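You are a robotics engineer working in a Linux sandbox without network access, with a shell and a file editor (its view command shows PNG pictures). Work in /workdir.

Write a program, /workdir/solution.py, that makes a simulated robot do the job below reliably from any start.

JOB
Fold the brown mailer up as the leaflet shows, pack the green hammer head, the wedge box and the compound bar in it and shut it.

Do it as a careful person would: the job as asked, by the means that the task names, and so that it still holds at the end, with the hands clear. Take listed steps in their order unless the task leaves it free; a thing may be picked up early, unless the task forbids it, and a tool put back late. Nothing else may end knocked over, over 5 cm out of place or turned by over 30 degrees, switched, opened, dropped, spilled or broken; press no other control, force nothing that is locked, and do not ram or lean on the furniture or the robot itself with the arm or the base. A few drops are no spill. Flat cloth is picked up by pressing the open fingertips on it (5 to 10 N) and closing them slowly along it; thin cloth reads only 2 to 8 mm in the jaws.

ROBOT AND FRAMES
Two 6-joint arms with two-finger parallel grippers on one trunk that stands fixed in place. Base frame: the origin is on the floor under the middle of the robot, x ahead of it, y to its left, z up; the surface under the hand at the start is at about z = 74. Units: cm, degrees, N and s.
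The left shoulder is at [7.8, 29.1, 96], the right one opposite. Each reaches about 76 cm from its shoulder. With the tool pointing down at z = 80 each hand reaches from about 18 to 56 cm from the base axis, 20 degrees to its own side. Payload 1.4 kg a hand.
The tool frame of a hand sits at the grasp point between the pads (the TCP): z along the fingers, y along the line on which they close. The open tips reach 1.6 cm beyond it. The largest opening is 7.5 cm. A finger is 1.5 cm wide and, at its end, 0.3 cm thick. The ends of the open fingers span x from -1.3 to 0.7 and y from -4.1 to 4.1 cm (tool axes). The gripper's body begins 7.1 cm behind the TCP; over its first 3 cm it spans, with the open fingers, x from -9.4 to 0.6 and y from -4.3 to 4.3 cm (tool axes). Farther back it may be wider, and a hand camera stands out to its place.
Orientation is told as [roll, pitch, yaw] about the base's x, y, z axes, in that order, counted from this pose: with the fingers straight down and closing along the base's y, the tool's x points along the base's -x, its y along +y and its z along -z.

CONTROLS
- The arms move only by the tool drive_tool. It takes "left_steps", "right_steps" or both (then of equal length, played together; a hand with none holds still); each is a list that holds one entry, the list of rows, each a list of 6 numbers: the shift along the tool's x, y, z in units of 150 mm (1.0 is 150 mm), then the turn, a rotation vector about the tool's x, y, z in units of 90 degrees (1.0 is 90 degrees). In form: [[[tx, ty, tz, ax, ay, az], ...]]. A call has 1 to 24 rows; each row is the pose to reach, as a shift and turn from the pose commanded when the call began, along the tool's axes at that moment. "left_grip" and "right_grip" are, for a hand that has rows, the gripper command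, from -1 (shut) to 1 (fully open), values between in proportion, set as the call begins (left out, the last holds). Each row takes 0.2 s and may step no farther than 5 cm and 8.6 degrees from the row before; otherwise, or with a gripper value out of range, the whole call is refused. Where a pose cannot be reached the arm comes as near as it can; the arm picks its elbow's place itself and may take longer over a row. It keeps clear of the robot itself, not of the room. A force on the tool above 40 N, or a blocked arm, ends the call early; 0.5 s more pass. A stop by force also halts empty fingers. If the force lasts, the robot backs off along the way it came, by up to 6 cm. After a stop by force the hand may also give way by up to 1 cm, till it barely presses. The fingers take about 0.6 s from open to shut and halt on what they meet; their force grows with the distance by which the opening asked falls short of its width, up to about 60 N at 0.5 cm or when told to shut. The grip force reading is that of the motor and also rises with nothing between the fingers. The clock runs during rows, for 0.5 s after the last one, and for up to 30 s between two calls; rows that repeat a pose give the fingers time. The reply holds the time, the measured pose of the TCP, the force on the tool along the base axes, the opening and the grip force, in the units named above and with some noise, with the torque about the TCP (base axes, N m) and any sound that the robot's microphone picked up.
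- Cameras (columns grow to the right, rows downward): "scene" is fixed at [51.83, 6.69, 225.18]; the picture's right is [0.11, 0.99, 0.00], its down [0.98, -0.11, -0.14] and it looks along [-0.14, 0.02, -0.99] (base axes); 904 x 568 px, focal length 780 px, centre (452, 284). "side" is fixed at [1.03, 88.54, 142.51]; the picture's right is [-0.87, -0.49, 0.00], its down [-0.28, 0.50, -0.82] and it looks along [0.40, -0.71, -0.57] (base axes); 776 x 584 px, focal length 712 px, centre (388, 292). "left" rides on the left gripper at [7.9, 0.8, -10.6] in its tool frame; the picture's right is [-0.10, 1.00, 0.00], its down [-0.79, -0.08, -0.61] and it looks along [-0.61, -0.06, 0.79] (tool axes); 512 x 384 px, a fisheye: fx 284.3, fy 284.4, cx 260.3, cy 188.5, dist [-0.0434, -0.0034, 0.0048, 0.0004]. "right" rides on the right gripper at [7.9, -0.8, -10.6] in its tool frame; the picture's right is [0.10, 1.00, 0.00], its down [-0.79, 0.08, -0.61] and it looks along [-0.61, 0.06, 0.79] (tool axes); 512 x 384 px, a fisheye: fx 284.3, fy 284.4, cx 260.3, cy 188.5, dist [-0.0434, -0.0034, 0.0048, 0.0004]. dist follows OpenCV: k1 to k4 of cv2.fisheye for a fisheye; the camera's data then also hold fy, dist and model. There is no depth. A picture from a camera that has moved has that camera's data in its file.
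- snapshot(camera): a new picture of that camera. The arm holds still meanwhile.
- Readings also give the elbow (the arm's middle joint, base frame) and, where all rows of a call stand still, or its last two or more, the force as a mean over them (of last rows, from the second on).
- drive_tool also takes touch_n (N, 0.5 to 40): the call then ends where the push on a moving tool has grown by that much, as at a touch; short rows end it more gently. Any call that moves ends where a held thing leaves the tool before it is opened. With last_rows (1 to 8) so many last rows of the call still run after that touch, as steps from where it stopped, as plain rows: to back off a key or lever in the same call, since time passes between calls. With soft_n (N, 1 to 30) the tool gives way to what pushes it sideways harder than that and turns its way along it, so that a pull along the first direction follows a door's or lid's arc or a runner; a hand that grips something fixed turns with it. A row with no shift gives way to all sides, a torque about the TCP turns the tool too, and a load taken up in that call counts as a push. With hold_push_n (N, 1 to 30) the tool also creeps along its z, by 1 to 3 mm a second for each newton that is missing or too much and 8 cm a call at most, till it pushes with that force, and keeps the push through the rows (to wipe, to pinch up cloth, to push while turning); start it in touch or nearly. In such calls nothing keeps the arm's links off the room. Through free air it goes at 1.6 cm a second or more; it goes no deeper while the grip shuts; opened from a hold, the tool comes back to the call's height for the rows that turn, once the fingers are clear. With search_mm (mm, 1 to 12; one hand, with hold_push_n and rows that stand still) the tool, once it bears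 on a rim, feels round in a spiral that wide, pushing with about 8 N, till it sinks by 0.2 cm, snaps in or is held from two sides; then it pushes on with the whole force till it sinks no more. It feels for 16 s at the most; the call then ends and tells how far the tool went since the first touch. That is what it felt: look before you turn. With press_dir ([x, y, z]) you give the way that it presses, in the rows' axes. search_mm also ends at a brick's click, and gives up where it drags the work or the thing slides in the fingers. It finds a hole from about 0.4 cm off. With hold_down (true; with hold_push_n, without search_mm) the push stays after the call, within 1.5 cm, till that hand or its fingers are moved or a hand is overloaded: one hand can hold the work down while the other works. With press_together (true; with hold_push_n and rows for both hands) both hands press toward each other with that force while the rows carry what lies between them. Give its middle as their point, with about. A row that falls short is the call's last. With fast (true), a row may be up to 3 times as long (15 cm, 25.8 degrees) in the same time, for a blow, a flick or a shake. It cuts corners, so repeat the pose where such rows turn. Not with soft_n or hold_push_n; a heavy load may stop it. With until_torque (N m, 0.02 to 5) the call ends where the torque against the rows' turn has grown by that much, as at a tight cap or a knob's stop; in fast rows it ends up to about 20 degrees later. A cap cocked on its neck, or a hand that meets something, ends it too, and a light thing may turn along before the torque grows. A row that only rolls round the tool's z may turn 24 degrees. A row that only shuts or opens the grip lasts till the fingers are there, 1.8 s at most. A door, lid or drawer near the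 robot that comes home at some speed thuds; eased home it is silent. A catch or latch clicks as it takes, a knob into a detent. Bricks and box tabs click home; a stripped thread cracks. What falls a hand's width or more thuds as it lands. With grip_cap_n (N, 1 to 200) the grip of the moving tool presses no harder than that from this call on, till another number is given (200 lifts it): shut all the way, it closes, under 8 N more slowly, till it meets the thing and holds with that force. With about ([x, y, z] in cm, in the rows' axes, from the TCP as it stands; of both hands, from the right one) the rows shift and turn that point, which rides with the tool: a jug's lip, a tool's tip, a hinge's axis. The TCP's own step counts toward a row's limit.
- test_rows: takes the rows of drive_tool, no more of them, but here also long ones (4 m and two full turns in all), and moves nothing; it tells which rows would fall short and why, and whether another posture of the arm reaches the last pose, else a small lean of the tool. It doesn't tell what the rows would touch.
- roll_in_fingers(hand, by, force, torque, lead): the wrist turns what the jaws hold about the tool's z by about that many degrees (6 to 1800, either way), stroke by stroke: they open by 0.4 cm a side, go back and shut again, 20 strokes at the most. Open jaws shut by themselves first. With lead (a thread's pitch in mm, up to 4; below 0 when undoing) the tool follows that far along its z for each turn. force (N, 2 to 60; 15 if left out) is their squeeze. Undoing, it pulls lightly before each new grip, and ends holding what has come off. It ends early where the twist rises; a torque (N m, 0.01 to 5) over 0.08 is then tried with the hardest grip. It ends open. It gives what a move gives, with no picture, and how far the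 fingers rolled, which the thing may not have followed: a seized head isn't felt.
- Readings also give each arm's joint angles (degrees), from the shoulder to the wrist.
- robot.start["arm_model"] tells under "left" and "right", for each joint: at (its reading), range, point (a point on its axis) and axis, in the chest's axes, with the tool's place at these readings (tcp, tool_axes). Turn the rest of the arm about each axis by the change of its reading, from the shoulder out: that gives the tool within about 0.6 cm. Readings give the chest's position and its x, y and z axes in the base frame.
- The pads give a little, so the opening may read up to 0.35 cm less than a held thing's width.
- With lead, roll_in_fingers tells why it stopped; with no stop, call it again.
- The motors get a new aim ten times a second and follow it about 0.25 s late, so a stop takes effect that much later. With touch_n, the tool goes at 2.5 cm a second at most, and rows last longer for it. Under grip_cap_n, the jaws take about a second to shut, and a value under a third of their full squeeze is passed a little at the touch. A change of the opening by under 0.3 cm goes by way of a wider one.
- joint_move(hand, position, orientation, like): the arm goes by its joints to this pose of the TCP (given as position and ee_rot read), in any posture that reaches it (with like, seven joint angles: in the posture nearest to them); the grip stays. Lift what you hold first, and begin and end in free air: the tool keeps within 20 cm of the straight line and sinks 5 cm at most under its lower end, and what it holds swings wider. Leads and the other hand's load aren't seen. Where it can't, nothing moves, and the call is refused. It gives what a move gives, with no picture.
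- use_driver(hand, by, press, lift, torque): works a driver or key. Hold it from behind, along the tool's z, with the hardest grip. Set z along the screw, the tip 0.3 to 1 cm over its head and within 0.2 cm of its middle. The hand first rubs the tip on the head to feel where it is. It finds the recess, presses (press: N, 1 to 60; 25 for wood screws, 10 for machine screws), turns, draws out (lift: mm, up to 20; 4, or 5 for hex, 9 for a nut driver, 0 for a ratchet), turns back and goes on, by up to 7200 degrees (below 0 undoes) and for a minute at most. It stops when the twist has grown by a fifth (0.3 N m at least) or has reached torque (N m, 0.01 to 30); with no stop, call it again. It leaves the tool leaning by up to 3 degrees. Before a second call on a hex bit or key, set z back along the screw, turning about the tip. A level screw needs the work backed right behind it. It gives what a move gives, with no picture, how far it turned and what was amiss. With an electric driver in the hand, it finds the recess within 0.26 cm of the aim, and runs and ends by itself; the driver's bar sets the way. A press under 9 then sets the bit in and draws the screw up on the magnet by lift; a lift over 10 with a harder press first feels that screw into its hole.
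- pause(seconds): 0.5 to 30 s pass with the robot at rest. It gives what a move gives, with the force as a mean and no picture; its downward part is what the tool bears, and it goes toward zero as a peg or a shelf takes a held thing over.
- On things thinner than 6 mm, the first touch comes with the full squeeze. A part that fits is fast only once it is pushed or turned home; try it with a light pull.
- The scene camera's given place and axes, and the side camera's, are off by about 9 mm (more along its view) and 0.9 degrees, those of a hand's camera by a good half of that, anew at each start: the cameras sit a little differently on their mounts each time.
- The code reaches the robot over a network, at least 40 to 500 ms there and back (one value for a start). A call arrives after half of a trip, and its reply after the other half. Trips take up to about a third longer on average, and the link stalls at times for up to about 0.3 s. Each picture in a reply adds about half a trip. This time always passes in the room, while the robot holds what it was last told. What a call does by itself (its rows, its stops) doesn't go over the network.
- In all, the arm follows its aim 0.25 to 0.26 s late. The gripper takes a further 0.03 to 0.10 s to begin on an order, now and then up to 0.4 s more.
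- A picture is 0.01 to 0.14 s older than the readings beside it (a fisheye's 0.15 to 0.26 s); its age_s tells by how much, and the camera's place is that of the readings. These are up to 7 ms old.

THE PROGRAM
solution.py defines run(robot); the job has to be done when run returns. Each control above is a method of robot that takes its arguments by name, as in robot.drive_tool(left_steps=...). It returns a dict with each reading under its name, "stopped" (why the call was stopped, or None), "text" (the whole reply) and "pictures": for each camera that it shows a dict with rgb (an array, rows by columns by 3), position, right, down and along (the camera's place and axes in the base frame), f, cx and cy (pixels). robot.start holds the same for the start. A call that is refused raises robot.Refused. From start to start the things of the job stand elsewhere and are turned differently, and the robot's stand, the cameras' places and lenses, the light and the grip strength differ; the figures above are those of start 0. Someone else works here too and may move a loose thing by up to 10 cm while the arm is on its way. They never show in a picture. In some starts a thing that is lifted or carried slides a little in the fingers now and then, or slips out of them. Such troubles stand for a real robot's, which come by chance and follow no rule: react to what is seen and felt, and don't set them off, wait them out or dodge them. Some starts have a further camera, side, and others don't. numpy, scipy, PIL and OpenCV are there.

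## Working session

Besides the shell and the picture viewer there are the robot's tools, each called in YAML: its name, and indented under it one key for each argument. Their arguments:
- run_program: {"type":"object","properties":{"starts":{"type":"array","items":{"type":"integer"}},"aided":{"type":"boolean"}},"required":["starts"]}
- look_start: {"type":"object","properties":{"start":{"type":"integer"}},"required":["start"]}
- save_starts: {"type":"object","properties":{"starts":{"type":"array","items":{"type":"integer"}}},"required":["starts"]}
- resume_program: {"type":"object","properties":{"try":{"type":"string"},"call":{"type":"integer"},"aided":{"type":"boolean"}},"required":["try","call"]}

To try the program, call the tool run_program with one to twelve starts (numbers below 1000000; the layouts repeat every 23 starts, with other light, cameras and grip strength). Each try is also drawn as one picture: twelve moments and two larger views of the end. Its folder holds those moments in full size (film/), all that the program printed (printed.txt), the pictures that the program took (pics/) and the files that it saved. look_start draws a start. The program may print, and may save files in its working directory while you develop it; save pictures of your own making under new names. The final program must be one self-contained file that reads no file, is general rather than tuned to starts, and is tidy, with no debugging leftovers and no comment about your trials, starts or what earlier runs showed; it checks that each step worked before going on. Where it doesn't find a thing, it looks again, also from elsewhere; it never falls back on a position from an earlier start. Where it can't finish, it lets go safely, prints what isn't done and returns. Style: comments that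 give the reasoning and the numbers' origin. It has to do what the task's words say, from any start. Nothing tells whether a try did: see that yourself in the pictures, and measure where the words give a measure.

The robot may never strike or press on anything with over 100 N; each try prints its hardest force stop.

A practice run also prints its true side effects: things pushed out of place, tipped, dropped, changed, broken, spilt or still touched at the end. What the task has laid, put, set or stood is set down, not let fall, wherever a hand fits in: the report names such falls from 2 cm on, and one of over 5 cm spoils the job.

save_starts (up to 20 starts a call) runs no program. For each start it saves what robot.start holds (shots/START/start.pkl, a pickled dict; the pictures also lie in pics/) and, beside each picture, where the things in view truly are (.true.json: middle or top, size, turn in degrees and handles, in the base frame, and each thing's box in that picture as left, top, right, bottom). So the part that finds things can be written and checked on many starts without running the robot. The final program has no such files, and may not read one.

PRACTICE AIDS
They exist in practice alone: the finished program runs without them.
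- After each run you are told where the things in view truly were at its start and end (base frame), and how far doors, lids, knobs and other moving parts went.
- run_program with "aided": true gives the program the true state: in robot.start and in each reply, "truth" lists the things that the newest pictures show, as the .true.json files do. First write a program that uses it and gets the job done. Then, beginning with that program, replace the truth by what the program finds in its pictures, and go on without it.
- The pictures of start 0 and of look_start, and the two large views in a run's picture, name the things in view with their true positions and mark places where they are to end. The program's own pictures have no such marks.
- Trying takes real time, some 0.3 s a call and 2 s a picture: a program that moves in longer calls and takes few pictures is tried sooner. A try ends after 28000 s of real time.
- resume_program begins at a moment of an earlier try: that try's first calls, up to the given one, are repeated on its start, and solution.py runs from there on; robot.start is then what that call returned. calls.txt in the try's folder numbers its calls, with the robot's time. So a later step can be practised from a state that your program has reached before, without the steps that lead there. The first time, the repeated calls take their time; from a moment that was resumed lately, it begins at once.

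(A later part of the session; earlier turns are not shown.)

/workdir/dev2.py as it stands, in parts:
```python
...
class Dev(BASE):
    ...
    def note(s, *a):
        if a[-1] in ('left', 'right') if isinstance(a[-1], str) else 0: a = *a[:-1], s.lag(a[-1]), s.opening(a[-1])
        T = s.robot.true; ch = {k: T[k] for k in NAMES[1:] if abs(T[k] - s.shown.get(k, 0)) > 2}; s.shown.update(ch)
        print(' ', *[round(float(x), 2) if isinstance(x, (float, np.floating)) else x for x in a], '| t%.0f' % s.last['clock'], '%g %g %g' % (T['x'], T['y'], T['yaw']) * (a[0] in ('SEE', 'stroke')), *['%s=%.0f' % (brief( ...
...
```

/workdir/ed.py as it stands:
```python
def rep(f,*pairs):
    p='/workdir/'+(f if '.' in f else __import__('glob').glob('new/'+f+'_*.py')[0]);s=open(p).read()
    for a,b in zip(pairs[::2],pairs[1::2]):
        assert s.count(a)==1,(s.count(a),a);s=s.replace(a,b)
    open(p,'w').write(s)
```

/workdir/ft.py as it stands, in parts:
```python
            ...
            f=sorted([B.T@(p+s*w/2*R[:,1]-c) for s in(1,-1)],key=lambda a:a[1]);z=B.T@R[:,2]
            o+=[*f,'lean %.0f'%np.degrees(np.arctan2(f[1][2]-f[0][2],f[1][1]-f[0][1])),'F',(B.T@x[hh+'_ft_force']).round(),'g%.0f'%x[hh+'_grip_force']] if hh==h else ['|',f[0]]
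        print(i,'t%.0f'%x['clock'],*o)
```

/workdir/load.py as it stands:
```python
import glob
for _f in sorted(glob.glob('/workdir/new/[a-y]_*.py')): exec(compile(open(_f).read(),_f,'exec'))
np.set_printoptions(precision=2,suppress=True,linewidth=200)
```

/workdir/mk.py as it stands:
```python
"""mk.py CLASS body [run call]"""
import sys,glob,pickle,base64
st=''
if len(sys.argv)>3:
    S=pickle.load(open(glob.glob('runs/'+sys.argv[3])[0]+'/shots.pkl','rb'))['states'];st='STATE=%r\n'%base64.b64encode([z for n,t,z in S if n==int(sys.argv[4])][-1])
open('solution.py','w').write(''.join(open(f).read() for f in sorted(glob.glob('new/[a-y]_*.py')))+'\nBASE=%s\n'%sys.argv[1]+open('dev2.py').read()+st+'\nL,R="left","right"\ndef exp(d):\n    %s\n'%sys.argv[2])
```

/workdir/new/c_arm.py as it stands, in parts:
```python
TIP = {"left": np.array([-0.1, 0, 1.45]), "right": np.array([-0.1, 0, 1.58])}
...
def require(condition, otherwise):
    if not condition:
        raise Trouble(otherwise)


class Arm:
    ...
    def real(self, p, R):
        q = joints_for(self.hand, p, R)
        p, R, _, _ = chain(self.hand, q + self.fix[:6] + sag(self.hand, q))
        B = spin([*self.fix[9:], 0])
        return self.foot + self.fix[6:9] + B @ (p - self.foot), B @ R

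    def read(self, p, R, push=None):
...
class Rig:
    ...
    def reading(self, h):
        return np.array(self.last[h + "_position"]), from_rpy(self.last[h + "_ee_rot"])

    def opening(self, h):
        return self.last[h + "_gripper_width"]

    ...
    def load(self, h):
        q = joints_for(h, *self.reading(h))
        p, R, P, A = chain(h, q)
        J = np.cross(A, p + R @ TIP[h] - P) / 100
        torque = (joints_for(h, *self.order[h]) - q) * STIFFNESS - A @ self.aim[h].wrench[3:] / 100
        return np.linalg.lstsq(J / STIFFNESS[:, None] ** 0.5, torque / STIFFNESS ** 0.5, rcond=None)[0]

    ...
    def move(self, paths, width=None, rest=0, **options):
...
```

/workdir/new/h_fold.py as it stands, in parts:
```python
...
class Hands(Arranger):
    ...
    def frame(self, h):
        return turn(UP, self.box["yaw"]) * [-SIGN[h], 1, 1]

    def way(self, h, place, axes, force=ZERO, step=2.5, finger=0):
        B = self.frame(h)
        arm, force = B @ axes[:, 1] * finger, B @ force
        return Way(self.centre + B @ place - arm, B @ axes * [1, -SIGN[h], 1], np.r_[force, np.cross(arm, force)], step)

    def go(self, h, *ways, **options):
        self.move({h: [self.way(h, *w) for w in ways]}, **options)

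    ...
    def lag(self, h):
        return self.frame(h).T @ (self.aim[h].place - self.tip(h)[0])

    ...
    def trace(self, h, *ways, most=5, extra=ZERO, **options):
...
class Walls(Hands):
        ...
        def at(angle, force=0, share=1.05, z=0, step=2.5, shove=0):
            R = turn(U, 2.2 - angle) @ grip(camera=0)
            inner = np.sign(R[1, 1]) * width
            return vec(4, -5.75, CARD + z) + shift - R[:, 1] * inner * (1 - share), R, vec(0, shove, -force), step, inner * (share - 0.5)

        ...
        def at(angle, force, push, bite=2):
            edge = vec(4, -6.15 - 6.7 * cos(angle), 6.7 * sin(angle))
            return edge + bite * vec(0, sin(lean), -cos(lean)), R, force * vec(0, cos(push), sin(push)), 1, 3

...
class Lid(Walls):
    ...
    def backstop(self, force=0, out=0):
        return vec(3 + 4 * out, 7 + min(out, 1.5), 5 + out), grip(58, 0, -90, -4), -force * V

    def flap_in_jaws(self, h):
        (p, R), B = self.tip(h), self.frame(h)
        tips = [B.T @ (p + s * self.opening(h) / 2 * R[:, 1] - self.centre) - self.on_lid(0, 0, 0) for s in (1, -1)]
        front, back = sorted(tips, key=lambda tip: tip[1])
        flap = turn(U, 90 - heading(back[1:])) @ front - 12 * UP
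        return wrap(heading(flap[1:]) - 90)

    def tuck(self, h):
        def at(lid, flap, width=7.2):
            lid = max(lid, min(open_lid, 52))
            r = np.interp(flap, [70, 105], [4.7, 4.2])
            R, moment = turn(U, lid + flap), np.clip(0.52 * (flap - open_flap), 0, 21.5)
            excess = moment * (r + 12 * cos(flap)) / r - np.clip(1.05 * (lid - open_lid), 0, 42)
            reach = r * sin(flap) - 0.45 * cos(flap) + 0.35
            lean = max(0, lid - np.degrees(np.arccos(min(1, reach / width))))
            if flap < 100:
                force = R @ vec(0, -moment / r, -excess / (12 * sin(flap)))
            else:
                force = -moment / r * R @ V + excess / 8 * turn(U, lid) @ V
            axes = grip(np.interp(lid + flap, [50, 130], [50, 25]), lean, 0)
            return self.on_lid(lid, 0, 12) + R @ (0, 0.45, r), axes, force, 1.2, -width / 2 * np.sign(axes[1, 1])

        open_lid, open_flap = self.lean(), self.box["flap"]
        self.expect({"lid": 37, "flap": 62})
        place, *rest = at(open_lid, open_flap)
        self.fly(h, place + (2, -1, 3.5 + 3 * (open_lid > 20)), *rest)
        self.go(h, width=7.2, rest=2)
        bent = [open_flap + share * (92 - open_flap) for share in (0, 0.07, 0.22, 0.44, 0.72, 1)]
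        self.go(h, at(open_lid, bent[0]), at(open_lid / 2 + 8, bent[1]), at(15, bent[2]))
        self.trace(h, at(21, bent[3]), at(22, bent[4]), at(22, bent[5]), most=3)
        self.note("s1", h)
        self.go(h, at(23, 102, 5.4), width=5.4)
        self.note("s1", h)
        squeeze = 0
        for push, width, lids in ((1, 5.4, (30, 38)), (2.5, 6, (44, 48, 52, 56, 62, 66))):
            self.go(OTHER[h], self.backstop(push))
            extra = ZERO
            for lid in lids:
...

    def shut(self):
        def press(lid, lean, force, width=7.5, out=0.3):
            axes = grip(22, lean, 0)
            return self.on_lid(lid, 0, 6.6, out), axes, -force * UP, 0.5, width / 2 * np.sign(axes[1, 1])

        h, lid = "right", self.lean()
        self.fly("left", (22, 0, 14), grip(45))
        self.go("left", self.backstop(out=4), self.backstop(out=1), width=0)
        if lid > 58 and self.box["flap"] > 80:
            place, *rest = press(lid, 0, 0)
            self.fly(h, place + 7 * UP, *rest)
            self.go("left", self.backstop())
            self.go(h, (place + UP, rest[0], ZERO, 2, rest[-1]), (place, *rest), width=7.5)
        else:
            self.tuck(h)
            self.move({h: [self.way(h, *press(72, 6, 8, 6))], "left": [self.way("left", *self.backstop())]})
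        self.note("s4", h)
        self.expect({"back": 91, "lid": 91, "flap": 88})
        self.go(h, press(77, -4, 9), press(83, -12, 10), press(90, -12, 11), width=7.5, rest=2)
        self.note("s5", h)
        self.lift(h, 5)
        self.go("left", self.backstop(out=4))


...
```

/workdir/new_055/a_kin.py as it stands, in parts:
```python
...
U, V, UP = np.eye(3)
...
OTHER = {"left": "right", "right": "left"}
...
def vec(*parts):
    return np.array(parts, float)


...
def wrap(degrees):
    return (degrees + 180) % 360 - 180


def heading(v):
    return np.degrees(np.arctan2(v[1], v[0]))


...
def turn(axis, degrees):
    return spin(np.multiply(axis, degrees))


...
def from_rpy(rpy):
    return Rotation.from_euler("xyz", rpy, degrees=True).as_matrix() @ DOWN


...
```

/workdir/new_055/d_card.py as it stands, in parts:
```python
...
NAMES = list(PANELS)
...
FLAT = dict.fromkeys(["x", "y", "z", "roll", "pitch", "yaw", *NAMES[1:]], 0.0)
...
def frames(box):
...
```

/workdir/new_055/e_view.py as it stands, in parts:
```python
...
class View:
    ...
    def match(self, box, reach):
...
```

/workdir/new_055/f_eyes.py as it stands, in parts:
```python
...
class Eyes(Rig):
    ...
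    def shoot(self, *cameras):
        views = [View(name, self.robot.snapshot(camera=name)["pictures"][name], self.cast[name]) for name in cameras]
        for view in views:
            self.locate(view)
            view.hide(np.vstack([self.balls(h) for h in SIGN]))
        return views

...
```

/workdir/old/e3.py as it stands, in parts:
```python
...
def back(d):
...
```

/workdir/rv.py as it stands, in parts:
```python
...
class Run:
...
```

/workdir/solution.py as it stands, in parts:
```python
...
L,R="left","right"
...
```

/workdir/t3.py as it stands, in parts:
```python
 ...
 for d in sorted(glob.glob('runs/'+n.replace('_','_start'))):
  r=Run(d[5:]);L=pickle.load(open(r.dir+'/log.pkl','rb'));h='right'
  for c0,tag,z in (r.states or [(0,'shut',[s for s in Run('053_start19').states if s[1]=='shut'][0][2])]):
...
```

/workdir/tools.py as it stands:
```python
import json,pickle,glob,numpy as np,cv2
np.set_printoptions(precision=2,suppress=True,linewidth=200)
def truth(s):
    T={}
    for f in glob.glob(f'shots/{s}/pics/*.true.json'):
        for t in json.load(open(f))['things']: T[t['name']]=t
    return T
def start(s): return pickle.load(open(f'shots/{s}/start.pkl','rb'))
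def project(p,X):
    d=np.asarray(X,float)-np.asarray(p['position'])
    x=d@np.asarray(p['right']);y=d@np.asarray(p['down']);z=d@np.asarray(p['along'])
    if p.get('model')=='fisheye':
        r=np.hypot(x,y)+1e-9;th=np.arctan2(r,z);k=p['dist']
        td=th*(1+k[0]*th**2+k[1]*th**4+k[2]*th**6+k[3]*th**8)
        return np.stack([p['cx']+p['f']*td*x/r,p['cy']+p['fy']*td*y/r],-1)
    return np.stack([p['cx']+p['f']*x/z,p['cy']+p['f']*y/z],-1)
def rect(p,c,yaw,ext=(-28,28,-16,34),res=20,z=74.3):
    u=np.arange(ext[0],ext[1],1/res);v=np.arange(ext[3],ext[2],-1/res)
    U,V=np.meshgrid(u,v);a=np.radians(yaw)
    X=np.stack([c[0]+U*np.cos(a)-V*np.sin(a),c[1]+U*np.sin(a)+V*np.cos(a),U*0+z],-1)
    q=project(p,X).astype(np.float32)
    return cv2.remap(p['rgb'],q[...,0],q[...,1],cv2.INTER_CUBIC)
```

resume_program:
  try: "055_start5"
  call: 655
  aided: true

```text
start 5: the program ran to its end; ended at 728 s after 56 calls; force stops 0; side effects: none; picture: runs/056_start5/film.png
truly, at the start (base frame, cm): brown mailer middle [45.3, 14.6, 74.1], turned -117.0 degrees; green hammer head middle [33.3, 42.4, 75.1], turned 31.0 degrees; brown mailer inside top [45.7, 14.4, 74.3], turned -117.0 degrees; wedge box middle [43.5, -29.6, 74.9], turned 119.0 degrees; compound bar middle [45.0, -20.7, 74.9], turned -12.0 degrees; brown mailer front wall middle [36.9, 18.9, 74.1], turned to 0.0 degrees (shut 90.0, open 0.0); brown mailer right inner wall middle [35.8, -4.2, 74.1], turned to 0.0 degrees (shut 90.0, open 0.0); brown mailer right wall top middle [37.5, -0.9, 74.1], turned to 0.0 degrees (shut 90.0, open 0.0); brown mailer right front ear middle [31.2, 7.5, 74.1], turned to -0.0 degrees (shut 90.0, open 0.0); brown mailer right outer wall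 middle [39.1, 2.4, 74.1], turned to 0.0 degrees (shut 90.0, open 0.0); brown mailer left front ear middle [42.7, 30.2, 74.1], turned to -0.0 degrees (shut 90.0, open 0.0); brown mailer right back ear middle [47.9, -1.0, 74.1], turned to 0.0 degrees (shut 90.0, open 0.0); brown mailer left outer wall middle [51.5, 26.8, 74.1], turned to 0.0 degrees (shut 90.0, open 0.0); brown mailer back wall middle [53.8, 10.3, 74.1], turned to -0.0 degrees (shut 90.0, open 0.0); brown mailer left wall top middle [53.2, 30.1, 74.1], turned to 0.0 degrees (shut 90.0, open 0.0); brown mailer left back ear middle [59.5, 21.7, 74.1], turned to 0.0 degrees (shut 90.0, open 0.0)
truly, at the end (base frame, cm): brown mailer middle [39.1, -0.5, 74.1], turned -84.0 degrees; green hammer head middle [38.0, 4.3, 75.4], turned 95.0 degrees; brown mailer inside top [39.5, -0.5, 74.3], turned -84.0 degrees; wedge box middle [38.8, -0.3, 75.2], turned -174.0 degrees; compound bar middle [40.0, -5.1, 75.2], turned 6.0 degrees; brown mailer right lid wing middle [39.8, -9.7, 82.5], turned to 89.3 degrees (shut 90.0, open 0.0); brown mailer left lid wing middle [37.9, 8.4, 82.5], turned to 95.2 degrees (shut 90.0, open 0.0); brown mailer left wall top middle [38.1, 9.5, 80.9], turned to 81.1 degrees (shut 90.0, open 0.0); brown mailer right wall top middle [40.2, -10.5, 80.9], turned to 83.4 degrees (shut 90.0, open 0.0); brown mailer right outer wall middle [40.2, -10.8, 77.5], turned to 89.6 degrees (shut 90.0, open 0.0); brown mailer left outer wall middle [38.1, 9.8, 77.5], turned to 89.7 degrees (shut 90.0, open 0.0); brown mailer right inner wall middle [40.1, -10.1, 77.6], turned to 95.9 degrees (shut 90.0, open 0.0); brown mailer left inner wall middle [38.1, 9.1, 77.7], turned to 98.2 degrees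 (shut 90.0, open 0.0); brown mailer tuck flap middle [32.6, -1.2, 87.7], turned to 42.6 degrees (shut 90.0, open 0.0); brown mailer lid middle [40.3, -0.4, 84.4], turned to 52.2 degrees (shut 90.0, open 0.0); brown mailer front wall middle [33.0, -1.1, 77.5], turned to 90.5 degrees (shut 90.0, open 0.0)
truly, parts that move: brown mailer front wall turns from 90 (shut) to 0 (open) degrees: 0 at the start, 0 to 129.7 on the way, 90.5 at the end; brown mailer right inner wall turns from 90 (shut) to 0 (open) degrees: 0 at the start, -0.2 to 107.6 on the way, 95.9 at the end; brown mailer right wall top turns from 90 (shut) to 0 (open) degrees: 0 at the start, -0.2 to 99.3 on the way, 83.4 at the end; brown mailer right front ear turns from 90 (shut) to 0 (open) degrees: -0 at the start, -0 to 152 on the way, 89.6 at the end; brown mailer right outer wall turns from 90 (shut) to 0 (open) degrees: 0 at the start, -0.1 to 90.5 on the way, 89.6 at the end; brown mailer left front ear turns from 90 (shut) to 0 (open) degrees: -0 at the start, -0 to 150.7 on the way, 89.6 at the end; brown mailer right back ear turns from 90 (shut) to 0 (open) degrees: 0 at the start, -10.9 to 140.3 on the way, 89.5 at the end; brown mailer left outer wall turns from 90 (shut) to 0 (open) degrees: 0 at the start, -0.1 to 90.4 on the way, 89.7 at the end
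  SEE 12 0.98 | t727 39.1 -0.5 -84 li=52 fl=43
```

```bash
cd /workdir; cat $(ls -dt runs/* | head -1)/notes.txt | cut -c1-150
```

```text
  s1 [0.  0.6 0. ] 7.22 | t702  fr=87 ba=91 li=28 fl=77 Rfe=90 Rbe=90 Rw=90 Rr=83 Rl=96 Rg=89 Lfe=90 Lbe=90 Lw=90 Lr=81 Ll=98 Lg=95
  s1 [0.1 1.4 0.7] 5.41 | t703  li=33 fl=86
  s2 30 87.31 [-0.1  1.5  0.6] 5.42 | t706  li=40
  s2 38 95.25 [-0.1  1.1  0.8] 4.56 | t707  li=50 fl=96
   >> stopped in row 1 (right hand): the held thing left the tool; the commanded pose is now the measured one
  s2 44 97.09 [-0.3  1.1  0.8] 4.64 | t711  li=58 fl=92
  s2 48 100.78 [-0.3  0.9  1. ] 4.57 | t713  li=63 fl=94
  s2 52 99.88 [-0.3  0.9  0.8] 4.52 | t714  li=66 fl=91
  s2 56 103.06 [-0.6  0.7  1. ] 4.52 | t715  li=71 fl=86
  s2 62 99.22 [-0.6  0.7  1. ] 4.5 | t716  li=77 fl=80
  s2 66 100.65 [-0.6  0.6  0.9] 4.5 | t717  fr=90 li=80
  s4 [-1.   0.5  1.5] 4.46 | t718  li=86 fl=49
  s5 [-0.9  0.3 -0.3] 7.44 | t720  fl=39
  SEE 12 0.98 | t727 39.1 -0.5 -84 li=52 fl=43
```

```bash
cd /workdir; cat rv.py | head -30; cat > t4.py <<'E'
"""peeked runs: fingertips against the true lid and flap"""
from rv import *
import sys,zlib
r=Run(sys.argv[1]);L=pickle.load(open(r.dir+'/log.pkl','rb'));h='right';A=Arm(h);A.fix=r.fix[h]
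G=pickle.loads(zlib.decompress(Run(sys.argv[2]).states[-1][2]))['G']
for s in r.shots:
    T=s['true'];p=G[0]+turn(UP,G[2])@(vec(T['x'],T['y'],0)-G[1]);box={**FLAT,**{k:T[k] for k in NAMES[1:]},'x':p[0],'y':p[1],'yaw':T['yaw']+G[2]}
    x=[x for nm,k,x in L[:s['call']] if nm!='snapshot'][-1]
    p,R=A.real(np.array(x[h+'_position']),from_rpy(x[h+'_ee_rot']));p=p+R@TIP[h];w=x[h+'_gripper_width']
    Rs,ts=frames(box);f,k=sorted([p+q*w/2*R[:,1] for q in(1,-1)],key=lambda a:a[0])
    i,j=NAMES.index('flap'),NAMES.index('lid')
    print(T['x'],T['y'],T['yaw'],T.get('tilt'),'ba %.0f li %.0f fl %.0f'%(T['back'],T['lid'],T['flap']),'front',(Rs[i].T@(f-ts[i])-(0,24.86,0)).round(1),'back',(Rs[j].T@(k-ts[j])-(0,24.86,0)).round(1),w,x[h+'_grip_force'])
E
python3 t4.py 056_start5 055_start5; python3 t4.py 054_start19 053_start19
```

```text
from tools import *
exec(open('/workdir/load.py').read())
class Run:
    def __init__(s,name):
        s.dir=sorted(glob.glob('/workdir/runs/'+name))[0];s.__dict__.update(pickle.load(open(s.dir+'/shots.pkl','rb')))
        files=sorted(glob.glob(s.dir+'/pics/*.png'),key=lambda f:int(f.split('/')[-1].split('_')[0]));n=sum(len(x['cams']) for x in s.shots);files=files[len(files)-n:]
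        for x in s.shots:
            x['files']=[files.pop(0) for c in x['cams']];assert all(f.endswith(c+'.png') for f,c in zip(x['files'],x['cams']))
    def views(s,i,e=None):
        x=s.shots[i];out=[]
        for c,p,f,(pl,ax,cast) in zip(x['cams'],x['pics'],x['files'],x['poses']):
            rgb=cv2.imread(f)[...,::-1];v=View(c,{**p,'rgb':rgb},e.cast[c] if e else cast);v.rgb=rgb;v.place,v.axes=pl,ax;e and e.locate(v);v.hide(x['balls']);out.append(v)
        return out
    def eyes(s):
        import types
        st=start(int(s.dir.split('start')[-1])%23);e=Folder(types.SimpleNamespace(start=st));e.mount=s.mount;e.cast=s.cast;e.trusted=s.trusted
        for h in SIGN: e.arm[h].fix=s.fix[h]
        return e
def sheet(ims,n,size=(400,300)):
    ims=[cv2.resize(np.ascontiguousarray(i),size,interpolation=cv2.INTER_AREA) for i in ims]
    while len(ims)%n: ims.append(ims[0]*0)
    cv2.imwrite('/workdir/v/a.png',np.vstack([np.hstack(ims[i:i+n]) for i in range(0,len(ims),n)])[...,::-1])
def crop(v,box,size=(400,300),draw=(),pad=15):
    px=v.project(posed(box));lo=np.maximum(px.min(0)-pad,0);hi=np.minimum(px.max(0)+pad,v.rgb.shape[1::-1]);k=min(size/np.maximum(hi-lo,20));M=np.array([[k,0,-k*lo[0]],[0,k,-k*lo[1]]])
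    im=cv2.warpAffine(v.rgb,M,size,flags=cv2.INTER_CUBIC);im=np.uint8(np.clip(im*(200/max(20,np.percentile(im,98))),0,255))
    for b,c in draw:
        m=v.match(b,3)
        for p in v.project(posed(b,m.panel,m.point)): cv2.circle(im,tuple(((p-lo)*k).round().astype(int).tolist()),1,c,-1)
    return im
38.3 -0.3 -91.0 0 ba 91 li 28 fl 77 front [ 0.   3.3 -0.3] back [ 0.  -2.6 -3.1] 7.22 0.9
38.3 -0.3 -91.0 0 ba 91 li 33 fl 86 front [-0.   3.3 -0.2] back [-0.  -2.9 -1. ] 5.41 1.2
38.3 -0.4 -91.0 0 ba 91 li 40 fl 87 front [ 0.1  3.4 -0.1] back [ 0.  -3.5 -0.5] 5.42 2.3
38.3 -0.4 -91.0 0 ba 91 li 50 fl 96 front [0.1 2.4 0. ] back [ 0.1 -3.7 -0.6] 4.56 2.5
38.5 -0.5 -90.0 0 ba 91 li 58 fl 92 front [0.1 1.9 0.1] back [ 0.2 -4.1 -0.5] 4.64 3.1
38.5 -0.5 -90.0 0 ba 91 li 63 fl 94 front [0.1 1.7 0.2] back [ 0.2 -4.2 -0.6] 4.57 4.1
38.5 -0.5 -90.0 0 ba 91 li 66 fl 91 front [0.1 1.6 0.2] back [ 0.2 -4.1 -0.6] 4.52 2.8
38.8 -0.7 -88.0 0 ba 91 li 71 fl 86 front [0.  1.6 0.2] back [ 0.2 -4.  -0.6] 4.52 3.6
38.9 -0.7 -88.0 0 ba 91 li 77 fl 80 front [-0.1  1.7  0.1] back [ 0.1 -3.7 -0.6] 4.5 2.8
38.9 -0.7 -88.0 0 ba 91 li 80 fl 80 front [-0.   1.7  0.1] back [ 0.1 -3.7 -0.6] 4.5 2.3
39.3 -0.7 -86.0 0 ba 91 li 86 fl 49 front [ 0.1  0.7 -0.4] back [ 0.5 -3.7 -0.3] 4.46 0.1
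39.3 -0.7 -86.0 0 ba 91 li 87 fl 39 front [-0.3  1.4 -3.2] back [ 0.5 -4.1 -0.3] 7.44 0.2
39.1 -0.5 -84.0 0 ba 91 li 52 fl 43 front [ 25.8   4.1 -10.1] back [32.4  7.5 -2. ] 7.49 0.1
39.1 -0.5 -84.0 0 ba 91 li 52 fl 43 front [ 25.8   4.1 -10.1] back [32.4  7.5 -2. ] 7.49 0.1
38.9 -0.6 -92.0 0 ba 91 li 21 fl 89 front [-0.   4.3 -0.1] back [-0.  -2.6 -2.4] 7.22 0.7
38.9 -0.6 -92.0 0 ba 91 li 24 fl 98 front [-0.1  4.3 -0.1] back [-0.1 -3.  -0.6] 5.42 1.5
38.9 -0.6 -92.0 0 ba 91 li 34 fl 112 front [ 0.   4.7 -0.1] back [ 0.  -4.4 -0.2] 5.36 0.9
38.9 -0.6 -92.0 0 ba 91 li 50 fl 116 front [-0.   5.2 -0.3] back [-0.  -5.5 -0.1] 6.02 2.5
38.9 -0.6 -92.0 0 ba 91 li 60 fl 116 front [ 0.1  5.1 -0.2] back [ 0.1 -5.6 -0.2] 6.02 2.4
38.9 -0.6 -92.0 0 ba 91 li 80 fl 97 front [ 0.2  1.3 -0.4] back [ 0.2 -5.6 -0.1] 6.0 0.6
38.9 -0.7 -92.0 0 ba 91 li 91 fl 88 front [ 0.3 -1.8 -1.6] back [ 0.3 -5.7 -0.1] 7.47 0.1
38.9 -0.6 -92.0 0 ba 91 li 91 fl 88 front [ 27.  -17.3   1.4] back [ 33.5  -2.8 -13.6] 7.48 0.1
38.9 -0.6 -92.0 0 ba 91 li 91 fl 88 front [ 27.  -17.3   1.4] back [ 33.5  -2.8 -13.6] 7.48 0.1
38.9 -0.6 -92.0 0 ba 91 li 91 fl 88 front [ 27.  -17.2   1.3] back [ 33.4  -2.7 -13.6] 7.48 0.1
38.9 -0.6 -92.0 0 ba 91 li 91 fl 88 front [ 27.  -17.2   1.3] back [ 33.4  -2.7 -13.6] 7.48 0.1
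```

```bash
cd /workdir; cat > /tmp/e.py <<'E'
from ed import rep
s=open('new/h_fold.py').read()
a=s.index('        self.trace(h, at(21, bent[3])');b=s.index('    def shut(self):')
s=s[:a]+'''        extra = self.trace(h, at(21, bent[3]), at(22, bent[4]), at(22, bent[5]), at(22, 99), most=4)
        self.note("s1", self.frame(h).T @ extra, h)
        extra = self.trace(h, at(23, 104, 5.6), width=5.6, most=4, extra=extra)
        self.note("s1", self.frame(h).T @ extra, h)
        for push, width, lids in ((1, 5.6, (30, 38)), (2.5, 6, (44, 51, 56, 62, 66))):
            self.go(OTHER[h], self.backstop(push))
            for lid in lids:
                extra = self.trace(h, at(lid, 111, width), width=width, most=6, extra=extra)
                flap = self.flap_in_jaws(h)
                self.note("s2", lid, flap, self.frame(h).T @ extra, h)
                require(lid != 38 or norm(self.lag(h)) < 1.8, "a wing does not go in")
                require(lid != 51 or flap > 99, "the flap does not bend far enough")

'''+s[b:]
open('new/h_fold.py','w').write(s)
rep('h','r = np.interp(flap, [70, 105], [4.7, 4.2])','r = np.interp(flap, [70, 105], [4.8, 4.4])')
E
PYTHONPATH=. python3 /tmp/e.py; python3 mk.py Folder "peek(d);d.shut();d.see()" 055_start5 655
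```

```text
(no output)
```

resume_program:
  try: "055_start5"
  call: 655
  aided: true

```text
start 5: the program ran to its end; ended at 726 s after 53 calls; force stops 0; side effects: none; picture: runs/057_start5/film.png
truly, at the start (base frame, cm): brown mailer middle [45.3, 14.6, 74.1], turned -117.0 degrees; green hammer head middle [33.3, 42.4, 75.1], turned 31.0 degrees; brown mailer inside top [45.7, 14.4, 74.3], turned -117.0 degrees; wedge box middle [43.5, -29.6, 74.9], turned 119.0 degrees; compound bar middle [45.0, -20.7, 74.9], turned -12.0 degrees; brown mailer front wall middle [36.9, 18.9, 74.1], turned to 0.0 degrees (shut 90.0, open 0.0); brown mailer right inner wall middle [35.8, -4.2, 74.1], turned to 0.0 degrees (shut 90.0, open 0.0); brown mailer right wall top middle [37.5, -0.9, 74.1], turned to 0.0 degrees (shut 90.0, open 0.0); brown mailer right front ear middle [31.2, 7.5, 74.1], turned to -0.0 degrees (shut 90.0, open 0.0); brown mailer right outer wall middle [39.1, 2.4, 74.1], turned to 0.0 degrees (shut 90.0, open 0.0); brown mailer left front ear middle [42.7, 30.2, 74.1], turned to -0.0 degrees (shut 90.0, open 0.0); brown mailer right back ear middle [47.9, -1.0, 74.1], turned to 0.0 degrees (shut 90.0, open 0.0); brown mailer left outer wall middle [51.5, 26.8, 74.1], turned to 0.0 degrees (shut 90.0, open 0.0); brown mailer back wall middle [53.8, 10.3, 74.1], turned to -0.0 degrees (shut 90.0, open 0.0); brown mailer left wall top middle [53.2, 30.1, 74.1], turned to 0.0 degrees (shut 90.0, open 0.0); brown mailer left back ear middle [59.5, 21.7, 74.1], turned to 0.0 degrees (shut 90.0, open 0.0)
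truly, at the end (base frame, cm): brown mailer right wall top middle [37.5, -10.4, 80.9], turned to 83.4 degrees (shut 90.0, open 0.0); brown mailer left wall top middle [38.2, 9.7, 80.9], turned to 81.1 degrees (shut 90.0, open 0.0); brown mailer right outer wall middle [37.4, -10.7, 77.5], turned to 89.6 degrees (shut 90.0, open 0.0); brown mailer right front ear middle [33.9, -10.2, 77.5], turned to 89.5 degrees (shut 90.0, open 0.0); brown mailer left front ear middle [34.6, 9.8, 77.5], turned to 89.5 degrees (shut 90.0, open 0.0); brown mailer left outer wall middle [38.2, 10.0, 77.5], turned to 89.7 degrees (shut 90.0, open 0.0); brown mailer right inner wall middle [37.5, -10.0, 77.6], turned to 95.9 degrees (shut 90.0, open 0.0); brown mailer left inner wall middle [38.2, 9.3, 77.7], turned to 98.2 degrees (shut 90.0, open 0.0); brown mailer lid middle [37.9, -0.3, 80.6], turned to 91.1 degrees (shut 90.0, open 0.0); brown mailer front wall middle [31.5, -0.1, 77.5], turned to 86.3 degrees (shut 90.0, open 0.0); brown mailer tuck flap middle [31.9, -0.1, 77.4], turned to 88.5 degrees (shut 90.0, open 0.0); brown mailer back wall middle [43.9, -0.6, 77.5], turned to 91.1 degrees (shut 90.0, open 0.0)
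truly, parts that move: brown mailer front wall turns from 90 (shut) to 0 (open) degrees: 0 at the start, 0 to 86.7 on the way, 86.3 at the end; brown mailer right inner wall turns from 90 (shut) to 0 (open) degrees: 0 at the start, 0 to 96.4 on the way, 95.9 at the end; brown mailer right wall top turns from 90 (shut) to 0 (open) degrees: 0 at the start, 0 to 83.4 on the way, 83.4 at the end; brown mailer right front ear turns from 90 (shut) to 0 (open) degrees: -0 at the start, -0 to 89.5 on the way, 89.5 at the end; brown mailer right outer wall turns from 90 (shut) to 0 (open) degrees: 0 at the start, 0 to 89.6 on the way, 89.6 at the end; brown mailer left front ear turns from 90 (shut) to 0 (open) degrees: -0 at the start, -0 to 89.5 on the way, 89.5 at the end; brown mailer right back ear turns from 90 (shut) to 0 (open) degrees: 0 at the start, 0 to 89.6 on the way, 89.6 at the end; brown mailer left outer wall turns from 90 (shut) to 0 (open) degrees: 0 at the start, 0 to 89.7 on the way, 89.7 at the end
  SEE 11 0.98 | t725 37.8 -0.3 -92
```

```bash
cd /workdir; cat $(ls -dt runs/* | head -1)/notes.txt | cut -c1-150; python3 t4.py 057_start5 055_start5 | head -11
```

```text
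  s1 [0.9 0.9 0.5] [0.1 0.7 0.3] 7.2 | t703  fr=87 ba=91 li=29 fl=88 Rfe=90 Rbe=90 Rw=90 Rr=83 Rl=96 Rg=89 Lfe=90 Lbe=90 Lw=90 Lr=81 Ll=98 Lg=95
  s1 [1.2 1.2 1. ] [0.1 0.4 0.3] 5.63 | t705  fl=97
  s2 30 106.28 [0.8 1.3 1. ] [-0.4  0.1  0.2] 5.62 | t707  fl=108
  s2 38 113.62 [0.6 0.4 1.8] [-0.3 -0.6  0.2] 5.62 | t708  li=33 fl=116
  s2 44 115.97 [ 0.4 -0.7  2.2] [-0.2 -0.9 -0.1] 6.04 | t711  fl=119
  s2 51 119.47 [ 0.4 -2.5  3.2] [-0.1 -1.2 -0.2] 5.99 | t712  li=37 fl=123
  s2 56 118.77 [ 0.2 -4.1  3.5] [-0.1 -1.2 -0.4] 5.99 | t713  li=41
  s2 62 118.08 [-0.  -5.1  3.1] [-0.1 -1.1 -0.6] 6.01 | t714  li=47
  s2 66 117.16 [-0.3 -5.5  2.4] [ 0.  -0.9 -0.7] 6.0 | t715  li=51
  s4 [-0.1 -1.   0.2] 6.01 | t716  li=64
  s5 [-0.1 -0.9  0.3] 7.47 | t719  li=91 fl=88
  SEE 11 0.98 | t725 37.8 -0.3 -92
38.3 -0.3 -91.0 0 ba 91 li 29 fl 88 front [ 0.   3.4 -0.2] back [ 0.  -3.5 -2.7] 7.2 0.7
38.3 -0.3 -91.0 0 ba 91 li 28 fl 97 front [-0.   3.4 -0.2] back [-0.  -3.1 -1.4] 5.63 0.8
38.3 -0.4 -91.0 0 ba 91 li 28 fl 108 front [ 0.3  4.6 -0.1] back [ 0.4 -4.2 -0.5] 5.62 1.3
38.3 -0.4 -91.0 0 ba 91 li 33 fl 116 front [ 0.3  4.9 -0.1] back [ 0.3 -4.9 -0.4] 5.62 1.2
38.2 -0.4 -91.0 0 ba 91 li 34 fl 119 front [ 0.2  5.6 -0.1] back [ 0.2 -5.6 -0.4] 6.04 3.4
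38.1 -0.4 -92.0 0 ba 91 li 37 fl 123 front [ 0.2  6.2 -0. ] back [ 0.1 -5.8 -0.2] 5.99 2.9
38.0 -0.4 -92.0 0 ba 91 li 41 fl 123 front [0.1 6.3 0. ] back [ 0.1 -5.8 -0.2] 5.99 2.1
38.0 -0.4 -92.0 0 ba 91 li 47 fl 122 front [ 0.1  6.3 -0. ] back [ 0.1 -5.7 -0.2] 6.01 2.9
38.0 -0.4 -92.0 0 ba 91 li 51 fl 122 front [ 0.   6.4 -0.1] back [-0.  -5.7 -0.1] 6.0 4.4
37.9 -0.3 -92.0 0 ba 91 li 64 fl 123 front [ 0.2  3.6 -0.2] back [ 0.1 -6.8 -0.2] 6.01 4.6
37.8 -0.3 -92.0 0 ba 91 li 91 fl 88 front [ 0.3 -1.9 -0.4] back [ 0.2 -7.  -0.3] 7.47 0.1
```

```bash
cd /workdir; cat > /tmp/e.py <<'E'
from ed import rep
s=open('new/h_fold.py').read()
a=s.index('        extra = self.trace(h, at(21, bent[3])');b=s.index('    def shut(self):')
s=s[:a]+'''        extra = self.trace(h, at(21, bent[3]), at(22, bent[4]), at(22, bent[5]), at(22, 97), most=4)
        self.note("s1", self.frame(h).T @ extra, h)
        extra = self.trace(h, at(23, 102, 5.5), width=5.5, most=4, extra=extra)
        self.note("s1", self.frame(h).T @ extra, h)
        for push, width, lids in ((1, 5.5, (30, 38)), (2.5, 6, (44, 51, 56, 62, 66))):
            self.go(OTHER[h], self.backstop(push))
            for lid in lids:
                extra = self.trace(h, at(lid, 108, width), width=width, most=6, extra=extra)
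                felt, flap = self.straddled(h)
                extra = extra + self.frame(h) @ (0.1 * (108 - flap) * V)
                self.note("s2", lid, felt, flap, self.frame(h).T @ extra, h)
                require(lid < 51 or felt > 32, "a wing does not go in")
                require(lid != 51 or flap > 99, "the flap does not bend far enough")

'''+s[b:]
open('new/h_fold.py','w').write(s)
rep('h','r = np.interp(flap, [70, 105], [4.8, 4.4])','r = np.interp(flap, [70, 105], [4.8, 4.2])',
'def flap_in_jaws','def straddled','''        flap = turn(U, 90 - heading(back[1:])) @ front - 12 * UP
        return wrap(heading(flap[1:]) - 90)
''','''        lid = wrap(heading(back[1:]) - 90)
        flap = turn(U, -lid) @ front - 12 * UP
        return lid, wrap(heading(flap[1:]) - 90)
''','''            self.move({h: [self.way(h, *press(72, 6, 8, 6))], "left": [self.way("left", *self.backstop())]})
''','''            for force in (8, 10, 12):
                self.move({h: [self.way(h, *press(72, 6, force, 6))], "left": [self.way("left", *self.backstop())]})
                if self.straddled(h)[0] > 64:
                    break
''')
E
PYTHONPATH=. python3 /tmp/e.py; python3 mk.py Folder "peek(d);d.shut();d.see()" 055_start5 655
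```

```text
(no output)
```

resume_program:
  try: "055_start5"
  call: 655
  aided: true

```text
start 5: the program ran to its end; ended at 725 s after 53 calls; force stops 0; side effects: none; picture: runs/058_start5/film.png
truly, at the start (base frame, cm): brown mailer middle [45.3, 14.6, 74.1], turned -117.0 degrees; green hammer head middle [33.3, 42.4, 75.1], turned 31.0 degrees; brown mailer inside top [45.7, 14.4, 74.3], turned -117.0 degrees; wedge box middle [43.5, -29.6, 74.9], turned 119.0 degrees; compound bar middle [45.0, -20.7, 74.9], turned -12.0 degrees; brown mailer front wall middle [36.9, 18.9, 74.1], turned to 0.0 degrees (shut 90.0, open 0.0); brown mailer right inner wall middle [35.8, -4.2, 74.1], turned to 0.0 degrees (shut 90.0, open 0.0); brown mailer right wall top middle [37.5, -0.9, 74.1], turned to 0.0 degrees (shut 90.0, open 0.0); brown mailer right front ear middle [31.2, 7.5, 74.1], turned to -0.0 degrees (shut 90.0, open 0.0); brown mailer right outer wall middle [39.1, 2.4, 74.1], turned to 0.0 degrees (shut 90.0, open 0.0); brown mailer left front ear middle [42.7, 30.2, 74.1], turned to -0.0 degrees (shut 90.0, open 0.0); brown mailer right back ear middle [47.9, -1.0, 74.1], turned to 0.0 degrees (shut 90.0, open 0.0); brown mailer left outer wall middle [51.5, 26.8, 74.1], turned to 0.0 degrees (shut 90.0, open 0.0); brown mailer back wall middle [53.8, 10.3, 74.1], turned to -0.0 degrees (shut 90.0, open 0.0); brown mailer left wall top middle [53.2, 30.1, 74.1], turned to 0.0 degrees (shut 90.0, open 0.0); brown mailer left back ear middle [59.5, 21.7, 74.1], turned to 0.0 degrees (shut 90.0, open 0.0)
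truly, at the end (base frame, cm): brown mailer right wall top middle [37.8, -10.5, 80.9], turned to 83.4 degrees (shut 90.0, open 0.0); brown mailer left wall top middle [38.4, 9.6, 80.9], turned to 81.1 degrees (shut 90.0, open 0.0); brown mailer right front ear middle [34.1, -10.3, 77.6], turned to 89.5 degrees (shut 90.0, open 0.0); brown mailer right outer wall middle [37.7, -10.8, 77.5], turned to 89.6 degrees (shut 90.0, open 0.0); brown mailer left front ear middle [34.8, 9.7, 77.6], turned to 89.5 degrees (shut 90.0, open 0.0); brown mailer right inner wall middle [37.8, -10.1, 77.6], turned to 96.0 degrees (shut 90.0, open 0.0); brown mailer left outer wall middle [38.4, 9.9, 77.5], turned to 89.7 degrees (shut 90.0, open 0.0); brown mailer left inner wall middle [38.4, 9.2, 77.7], turned to 98.2 degrees (shut 90.0, open 0.0); brown mailer lid middle [38.1, -0.4, 80.6], turned to 91.1 degrees (shut 90.0, open 0.0); brown mailer front wall middle [31.7, -0.2, 77.5], turned to 85.8 degrees (shut 90.0, open 0.0); brown mailer tuck flap middle [32.2, -0.3, 77.4], turned to 88.5 degrees (shut 90.0, open 0.0); brown mailer back wall middle [44.2, -0.6, 77.5], turned to 91.1 degrees (shut 90.0, open 0.0)
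truly, parts that move: brown mailer front wall turns from 90 (shut) to 0 (open) degrees: 0 at the start, 0 to 86.7 on the way, 85.8 at the end; brown mailer right inner wall turns from 90 (shut) to 0 (open) degrees: 0 at the start, 0 to 96.4 on the way, 96 at the end; brown mailer right wall top turns from 90 (shut) to 0 (open) degrees: 0 at the start, 0 to 83.4 on the way, 83.4 at the end; brown mailer right front ear turns from 90 (shut) to 0 (open) degrees: -0 at the start, -0 to 89.5 on the way, 89.5 at the end; brown mailer right outer wall turns from 90 (shut) to 0 (open) degrees: 0 at the start, 0 to 89.6 on the way, 89.6 at the end; brown mailer left front ear turns from 90 (shut) to 0 (open) degrees: -0 at the start, -0 to 89.5 on the way, 89.5 at the end; brown mailer right back ear turns from 90 (shut) to 0 (open) degrees: 0 at the start, 0 to 89.6 on the way, 89.6 at the end; brown mailer left outer wall turns from 90 (shut) to 0 (open) degrees: 0 at the start, 0 to 89.7 on the way, 89.7 at the end
  SEE 11 0.98 | t724 38.1 -0.4 -92
```

```bash
cd /workdir; cat $(ls -dt runs/* | head -1)/notes.txt | cut -c1-110; python3 t4.py 058_start5 055_start5 | head -11; python3 mk.py Folder "peek(d);d.lock_side(R);d.see()" 055_start2 379
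```

```text
  s1 [1.  0.9 0.6] [0.1 0.6 0.3] 7.19 | t703  fr=87 ba=91 li=28 fl=87 Rfe=90 Rbe=90 Rw=90 Rr=83 Rl=96 Rg=89 Lf
  s1 [1.3 1.2 1.2] [0.1 0.4 0.3] 5.51 | t704  fl=96
  s2 30 25.7 106.58 [1.  1.1 1.6] [-0.3 -0.1  0.2] 5.51 | t706  fl=109
  s2 38 30.42 112.57 [ 0.9 -0.4  2.3] [-0.2 -0.8  0.1] 5.52 | t708  li=31 fl=116
  s2 44 33.07 114.19 [ 0.5 -2.1  2.4] [-0.2 -1.  -0.2] 5.95 | t710  fl=119
  s2 51 40.45 113.73 [ 0.2 -3.8  2.4] [-0.1 -1.  -0.3] 5.98 | t711  li=40
  s2 56 47.38 111.69 [ 0.  -5.   2.5] [-0.1 -0.7 -0.3] 6.0 | t712  li=46
  s2 62 57.93 107.79 [ 0.3 -5.2  3. ] [-0.  -0.3  0.1] 6.0 | t713  li=58 fl=115
  s2 66 61.68 107.11 [ 0.4 -5.   3.1] [-0.  -0.3 -0. ] 6.0 | t714  li=62
  s4 [-0.4  0.5  1.5] 5.98 | t716  li=85 fl=94
  s5 [-0.4 -0.1  0.2] 7.47 | t718  li=91 fl=88
  SEE 11 0.98 | t724 38.1 -0.4 -92
38.3 -0.3 -91.0 0 ba 91 li 28 fl 87 front [-0.   3.4 -0.2] back [-0.  -3.2 -2.8] 7.19 0.8
38.3 -0.3 -91.0 0 ba 91 li 27 fl 96 front [-0.   3.5 -0.1] back [ 0.  -2.9 -1.3] 5.51 0.8
38.3 -0.4 -91.0 0 ba 91 li 27 fl 109 front [ 0.3  4.6 -0.1] back [ 0.3 -4.  -0.4] 5.51 1.3
38.3 -0.4 -91.0 0 ba 91 li 31 fl 116 front [ 0.2  4.9 -0.2] back [ 0.2 -4.6 -0.4] 5.52 1.6
38.2 -0.4 -92.0 0 ba 91 li 32 fl 119 front [ 0.2  5.6 -0.3] back [ 0.2 -5.3 -0.2] 5.95 1.3
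38.2 -0.4 -92.0 0 ba 91 li 40 fl 119 front [ 0.2  5.5 -0.3] back [ 0.1 -5.4 -0.2] 5.98 3.2
38.1 -0.4 -92.0 0 ba 91 li 46 fl 118 front [ 0.2  5.4 -0.3] back [ 0.1 -5.4 -0.3] 6.0 3.1
38.1 -0.4 -92.0 0 ba 91 li 58 fl 115 front [ 0.1  4.8 -0.3] back [ 0.  -5.4 -0.3] 6.0 3.9
38.1 -0.4 -92.0 0 ba 91 li 62 fl 115 front [ 0.1  4.8 -0.3] back [ 0.  -5.4 -0.3] 6.0 2.7
38.1 -0.4 -92.0 0 ba 91 li 85 fl 94 front [ 0.4  0.5 -0.4] back [ 0.3 -5.6 -0.4] 5.98 0.4
38.1 -0.4 -92.0 0 ba 91 li 91 fl 88 front [ 0.5 -2.  -1.4] back [ 0.4 -5.9 -0.3] 7.47 0.0
```

resume_program:
  try: "055_start2"
  call: 379
  aided: true

```text
start 2: the program ran to its end; ended at 470 s after 76 calls; force stops 0; side effects: none; picture: runs/059_start2/film.png
truly, at the start (base frame, cm): brown mailer middle [44.7, 27.4, 74.1], turned 124.0 degrees; green hammer head middle [39.2, 56.4, 75.1], turned 12.0 degrees; brown mailer inside top [44.3, 27.2, 74.3], turned 124.0 degrees; wedge box middle [36.9, -20.6, 74.9], turned -179.0 degrees; compound bar middle [56.5, -10.0, 74.9], turned 89.0 degrees; brown mailer right lid wing middle [22.4, 26.6, 74.1], turned to 0.0 degrees (shut 90.0, open 0.0); brown mailer right back ear middle [29.8, 32.8, 74.1], turned to 0.0 degrees (shut 90.0, open 0.0); brown mailer left lid wing middle [35.5, 7.1, 74.1], turned to 0.0 degrees (shut 90.0, open 0.0); brown mailer lid middle [29.0, 16.9, 74.1], turned to -0.0 degrees (shut 90.0, open 0.0); brown mailer back wall middle [36.7, 22.1, 74.1], turned to -0.0 degrees (shut 90.0, open 0.0); brown mailer tuck flap middle [21.5, 11.9, 74.1], turned to -0.0 degrees (shut 90.0, open 0.0); brown mailer right outer wall middle [37.0, 38.8, 74.1], turned to 0.0 degrees (shut 90.0, open 0.0); brown mailer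 right wall top middle [35.0, 41.8, 74.1], turned to 0.0 degrees (shut 90.0, open 0.0); brown mailer right inner wall middle [33.0, 44.8, 74.1], turned to 0.0 degrees (shut 90.0, open 0.0); brown mailer left back ear middle [44.0, 11.6, 74.1], turned to 0.0 degrees (shut 90.0, open 0.0); brown mailer right front ear middle [45.3, 43.2, 74.1], turned to -0.0 degrees (shut 90.0, open 0.0)
truly, at the end (base frame, cm): brown mailer middle [41.6, 0.1, 74.1], turned -87.0 degrees; green hammer head middle [39.2, 56.4, 75.1], turned 12.0 degrees; brown mailer inside top [42.0, 0.1, 74.3], turned -87.0 degrees; wedge box middle [39.8, -39.8, 74.9], turned 162.0 degrees; compound bar middle [51.9, -39.6, 74.9], turned -13.0 degrees; brown mailer right wall top middle [42.5, -14.4, 79.7], turned to 39.7 degrees (shut 90.0, open 0.0); brown mailer right inner wall middle [42.3, -11.4, 81.4], turned to 65.3 degrees (shut 90.0, open 0.0); brown mailer left inner wall middle [40.4, 21.1, 74.3], turned to 0.3 degrees (shut 90.0, open 0.0); brown mailer right front ear middle [37.3, -10.7, 78.2], turned to 78.9 degrees (shut 90.0, open 0.0); brown mailer left lid wing middle [50.6, 12.4, 86.4], turned to 1.4 degrees (shut 90.0, open 0.0); brown mailer left wall top middle [40.6, 17.5, 74.2], turned to 0.6 degrees (shut 90.0, open 0.0); brown mailer left front ear middle [36.0, 10.4, 78.2], turned to 78.3 degrees (shut 90.0, open 0.0); brown mailer right outer wall middle [42.4, -12.3, 76.8], turned to 50.8 degrees (shut 90.0, open 0.0); brown mailer right lid wing middle [52.0, -11.0, 86.4], turned to 0.2 degrees (shut 90.0, open 0.0); brown mailer left outer wall middle [40.8, 13.8, 74.2], turned to 0.4 degrees (shut 90.0, open 0.0); brown mailer left back ear middle [45.5, 11.1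, 78.0], turned to 75.5 degrees (shut 90.0, open 0.0)
truly, parts that move: brown mailer right lid wing turns from 90 (shut) to 0 (open) degrees: 0 at the start, 0 to 0.3 on the way, 0.2 at the end; brown mailer right back ear turns from 90 (shut) to 0 (open) degrees: 0 at the start, -6 to 143.6 on the way, 75.9 at the end; brown mailer left lid wing turns from 90 (shut) to 0 (open) degrees: 0 at the start, 0 to 1.4 on the way, 1.4 at the end; brown mailer lid turns from 90 (shut) to 0 (open) degrees: -0 at the start, -0 to 8.9 on the way, 0.6 at the end; brown mailer back wall turns from 90 (shut) to 0 (open) degrees: -0 at the start, -0.1 to 139 on the way, 73.5 at the end; brown mailer tuck flap turns from 90 (shut) to 0 (open) degrees: -0 at the start, -0 to 0.6 on the way, 0.5 at the end; brown mailer right outer wall turns from 90 (shut) to 0 (open) degrees: 0 at the start, 0 to 90.4 on the way, 50.8 at the end; brown mailer right wall top turns from 90 (shut) to 0 (open) degrees: 0 at the start, -0.1 to 69.7 on the way, 39.7 at the end
  SEE 14 0.9 !Rfe 87.6 !Rr 81.6 !Rl 22.6 | t468 41.6 0.1 -87 Rfe=79 Rw=51 Rr=40 Rl=65
```

```bash
cd /workdir; cat $(ls -dt runs/* | head -1)/notes.txt | cut -c1-130
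```

```text
  SEE 0 0.95 | t405 41.2 -0.1 -88 fr=87 ba=67 Rfe=79 Rbe=75 Lfe=78 Lbe=76
  under [-0.2  0.1  0.2] 0.0 | t412  fr=81 Lw=3
  up [0.4 0.3 0. ] 6.84 | t418  fr=87 Rfe=89 Rbe=88 Rw=86 Rr=7 Rl=6 Lw=0
  half [-0.4  0.3  0.5] 6.83 | t421  Rbe=96 Rw=90 Rr=41 Rl=14
  propped [-0.1  0.3  0.3] 0.0 | t431  fr=81 ba=89 Rbe=90 Rr=44 Rl=11
  level [-0.6  1.   1.1] 6.82 | t443  fr=90 ba=82 Rr=60 Rl=54
  down [-0.2  0.9  0.7] 4.25 | t448  Rr=65 Rl=92
  shut [-0.   0.8  0.3] 0.84 | t450  Rr=67 Rl=113
  pressed 8 [0.1 0.9 0.2] 0.88 | t452 
  pressed 14 [0.1 1.  0.3] 0.9 | t453 
  pressed 20 [-0.1  1.2  1. ] 0.9 | t454 
  pressed 26 [-0.2  1.6  1.2] 0.9 | t456  Rr=69
  pressed 32 [-0.3  1.8  1.5] 0.89 | t457  Rl=110
  SEE 14 0.9 !Rfe 87.6 !Rr 81.6 !Rl 22.6 | t468 41.6 0.1 -87 Rfe=79 Rw=51 Rr=40 Rl=65
```

```bash
cd /workdir; python3 - <<'E'
import pickle,glob,re,zlib
L=pickle.load(open('runs/059_start2/log.pkl','rb'))
for nm,k,x in L:
    if 'grip_cap_n' in k: print(k['grip_cap_n'],len(k.get('right_steps',[[]])[0]),x['right_grip_force'],x['right_ft_force'],x['right_position'],x['clock'])
for d in sorted(glob.glob('runs/05[235]_*')):
    t=open(d+'/notes.txt').read();S=pickle.load(open(d+'/shots.pkl','rb'))['states'];o=[]
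    for b in t.split('\n#'):
        m=re.match(r'(\d+) lock_side (\w)',b)
        if m:
            T=pickle.loads(zlib.decompress([z for n,_,z in S if n==int(m[1])][0]))['truth0']
            p=re.findall(r'pressed (\d+) \[.*?([-\d.]+) *\]',b);o.append('%s ba%.0f %s'%(m[2],T['back'],p[-1] if p else '-'))
    print(d[5:],*o[:2])
E
```

```text
200 0 0.2 [0.1, -0.6, 2.5] [39.66, -9.94, 84.51] 437.3
200 6 60.4 [0.9, 2.0, 1.1] [39.51, -9.05, 77.14] 450.4
10 2 12.4 [0.6, 1.9, 12.1] [39.35, -9.01, 76.95] 451.8
10 1 14.7 [-1.0, 0.8, 16.3] [39.28, -9.05, 76.76] 452.9
15 1 14.0 [-1.7, 0.2, 19.1] [39.06, -9.19, 75.99] 454.0
20 1 17.6 [-1.3, 1.8, 24.5] [38.73, -9.32, 75.63] 455.7
25 1 23.2 [1.5, 3.0, 31.0] [38.48, -9.39, 75.19] 457.3
200 6 0.1 [-0.6, 0.2, -1.5] [40.02, -9.0, 85.6] 461.9
052_start0
052_start1
052_start10
052_start11
052_start19 r ba73 - l ba86 -
052_start4
053_start0 r ba68 ('14', '0.') l ba84 ('14', '0.1')
053_start1 r ba71 ('14', '0.') l ba84 ('14', '-0.1')
053_start10 r ba71 ('14', '-0.2') l ba84 ('14', '-0.2')
053_start11
053_start19 r ba70 ('8', '-0.2') l ba85 ('8', '-0.1')
053_start4 r ba70 ('14', '-0.1') l ba84 ('14', '-0.')
055_start11 r ba73 ('14', '0.4') l ba86 ('14', '0.3')
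055_start2 r ba67 ('21', '1.1') r ba67 -
055_start3 r ba70 ('21', '0.8') r ba70 ('21', '0.7')
055_start5 r ba71 ('14', '0.3') l ba85 ('14', '0.6')
055_start6 r ba71 ('8', '-0.3') l ba84 ('21', '1.')
055_start7 r ba70 ('14', '0.2') l ba84 ('14', '0.5')
055_start8 r ba72 ('14', '-0.') l ba86 ('14', '0.2')
055_start9 r ba72 ('14', '-0.') l ba85 ('14', '0.')
```

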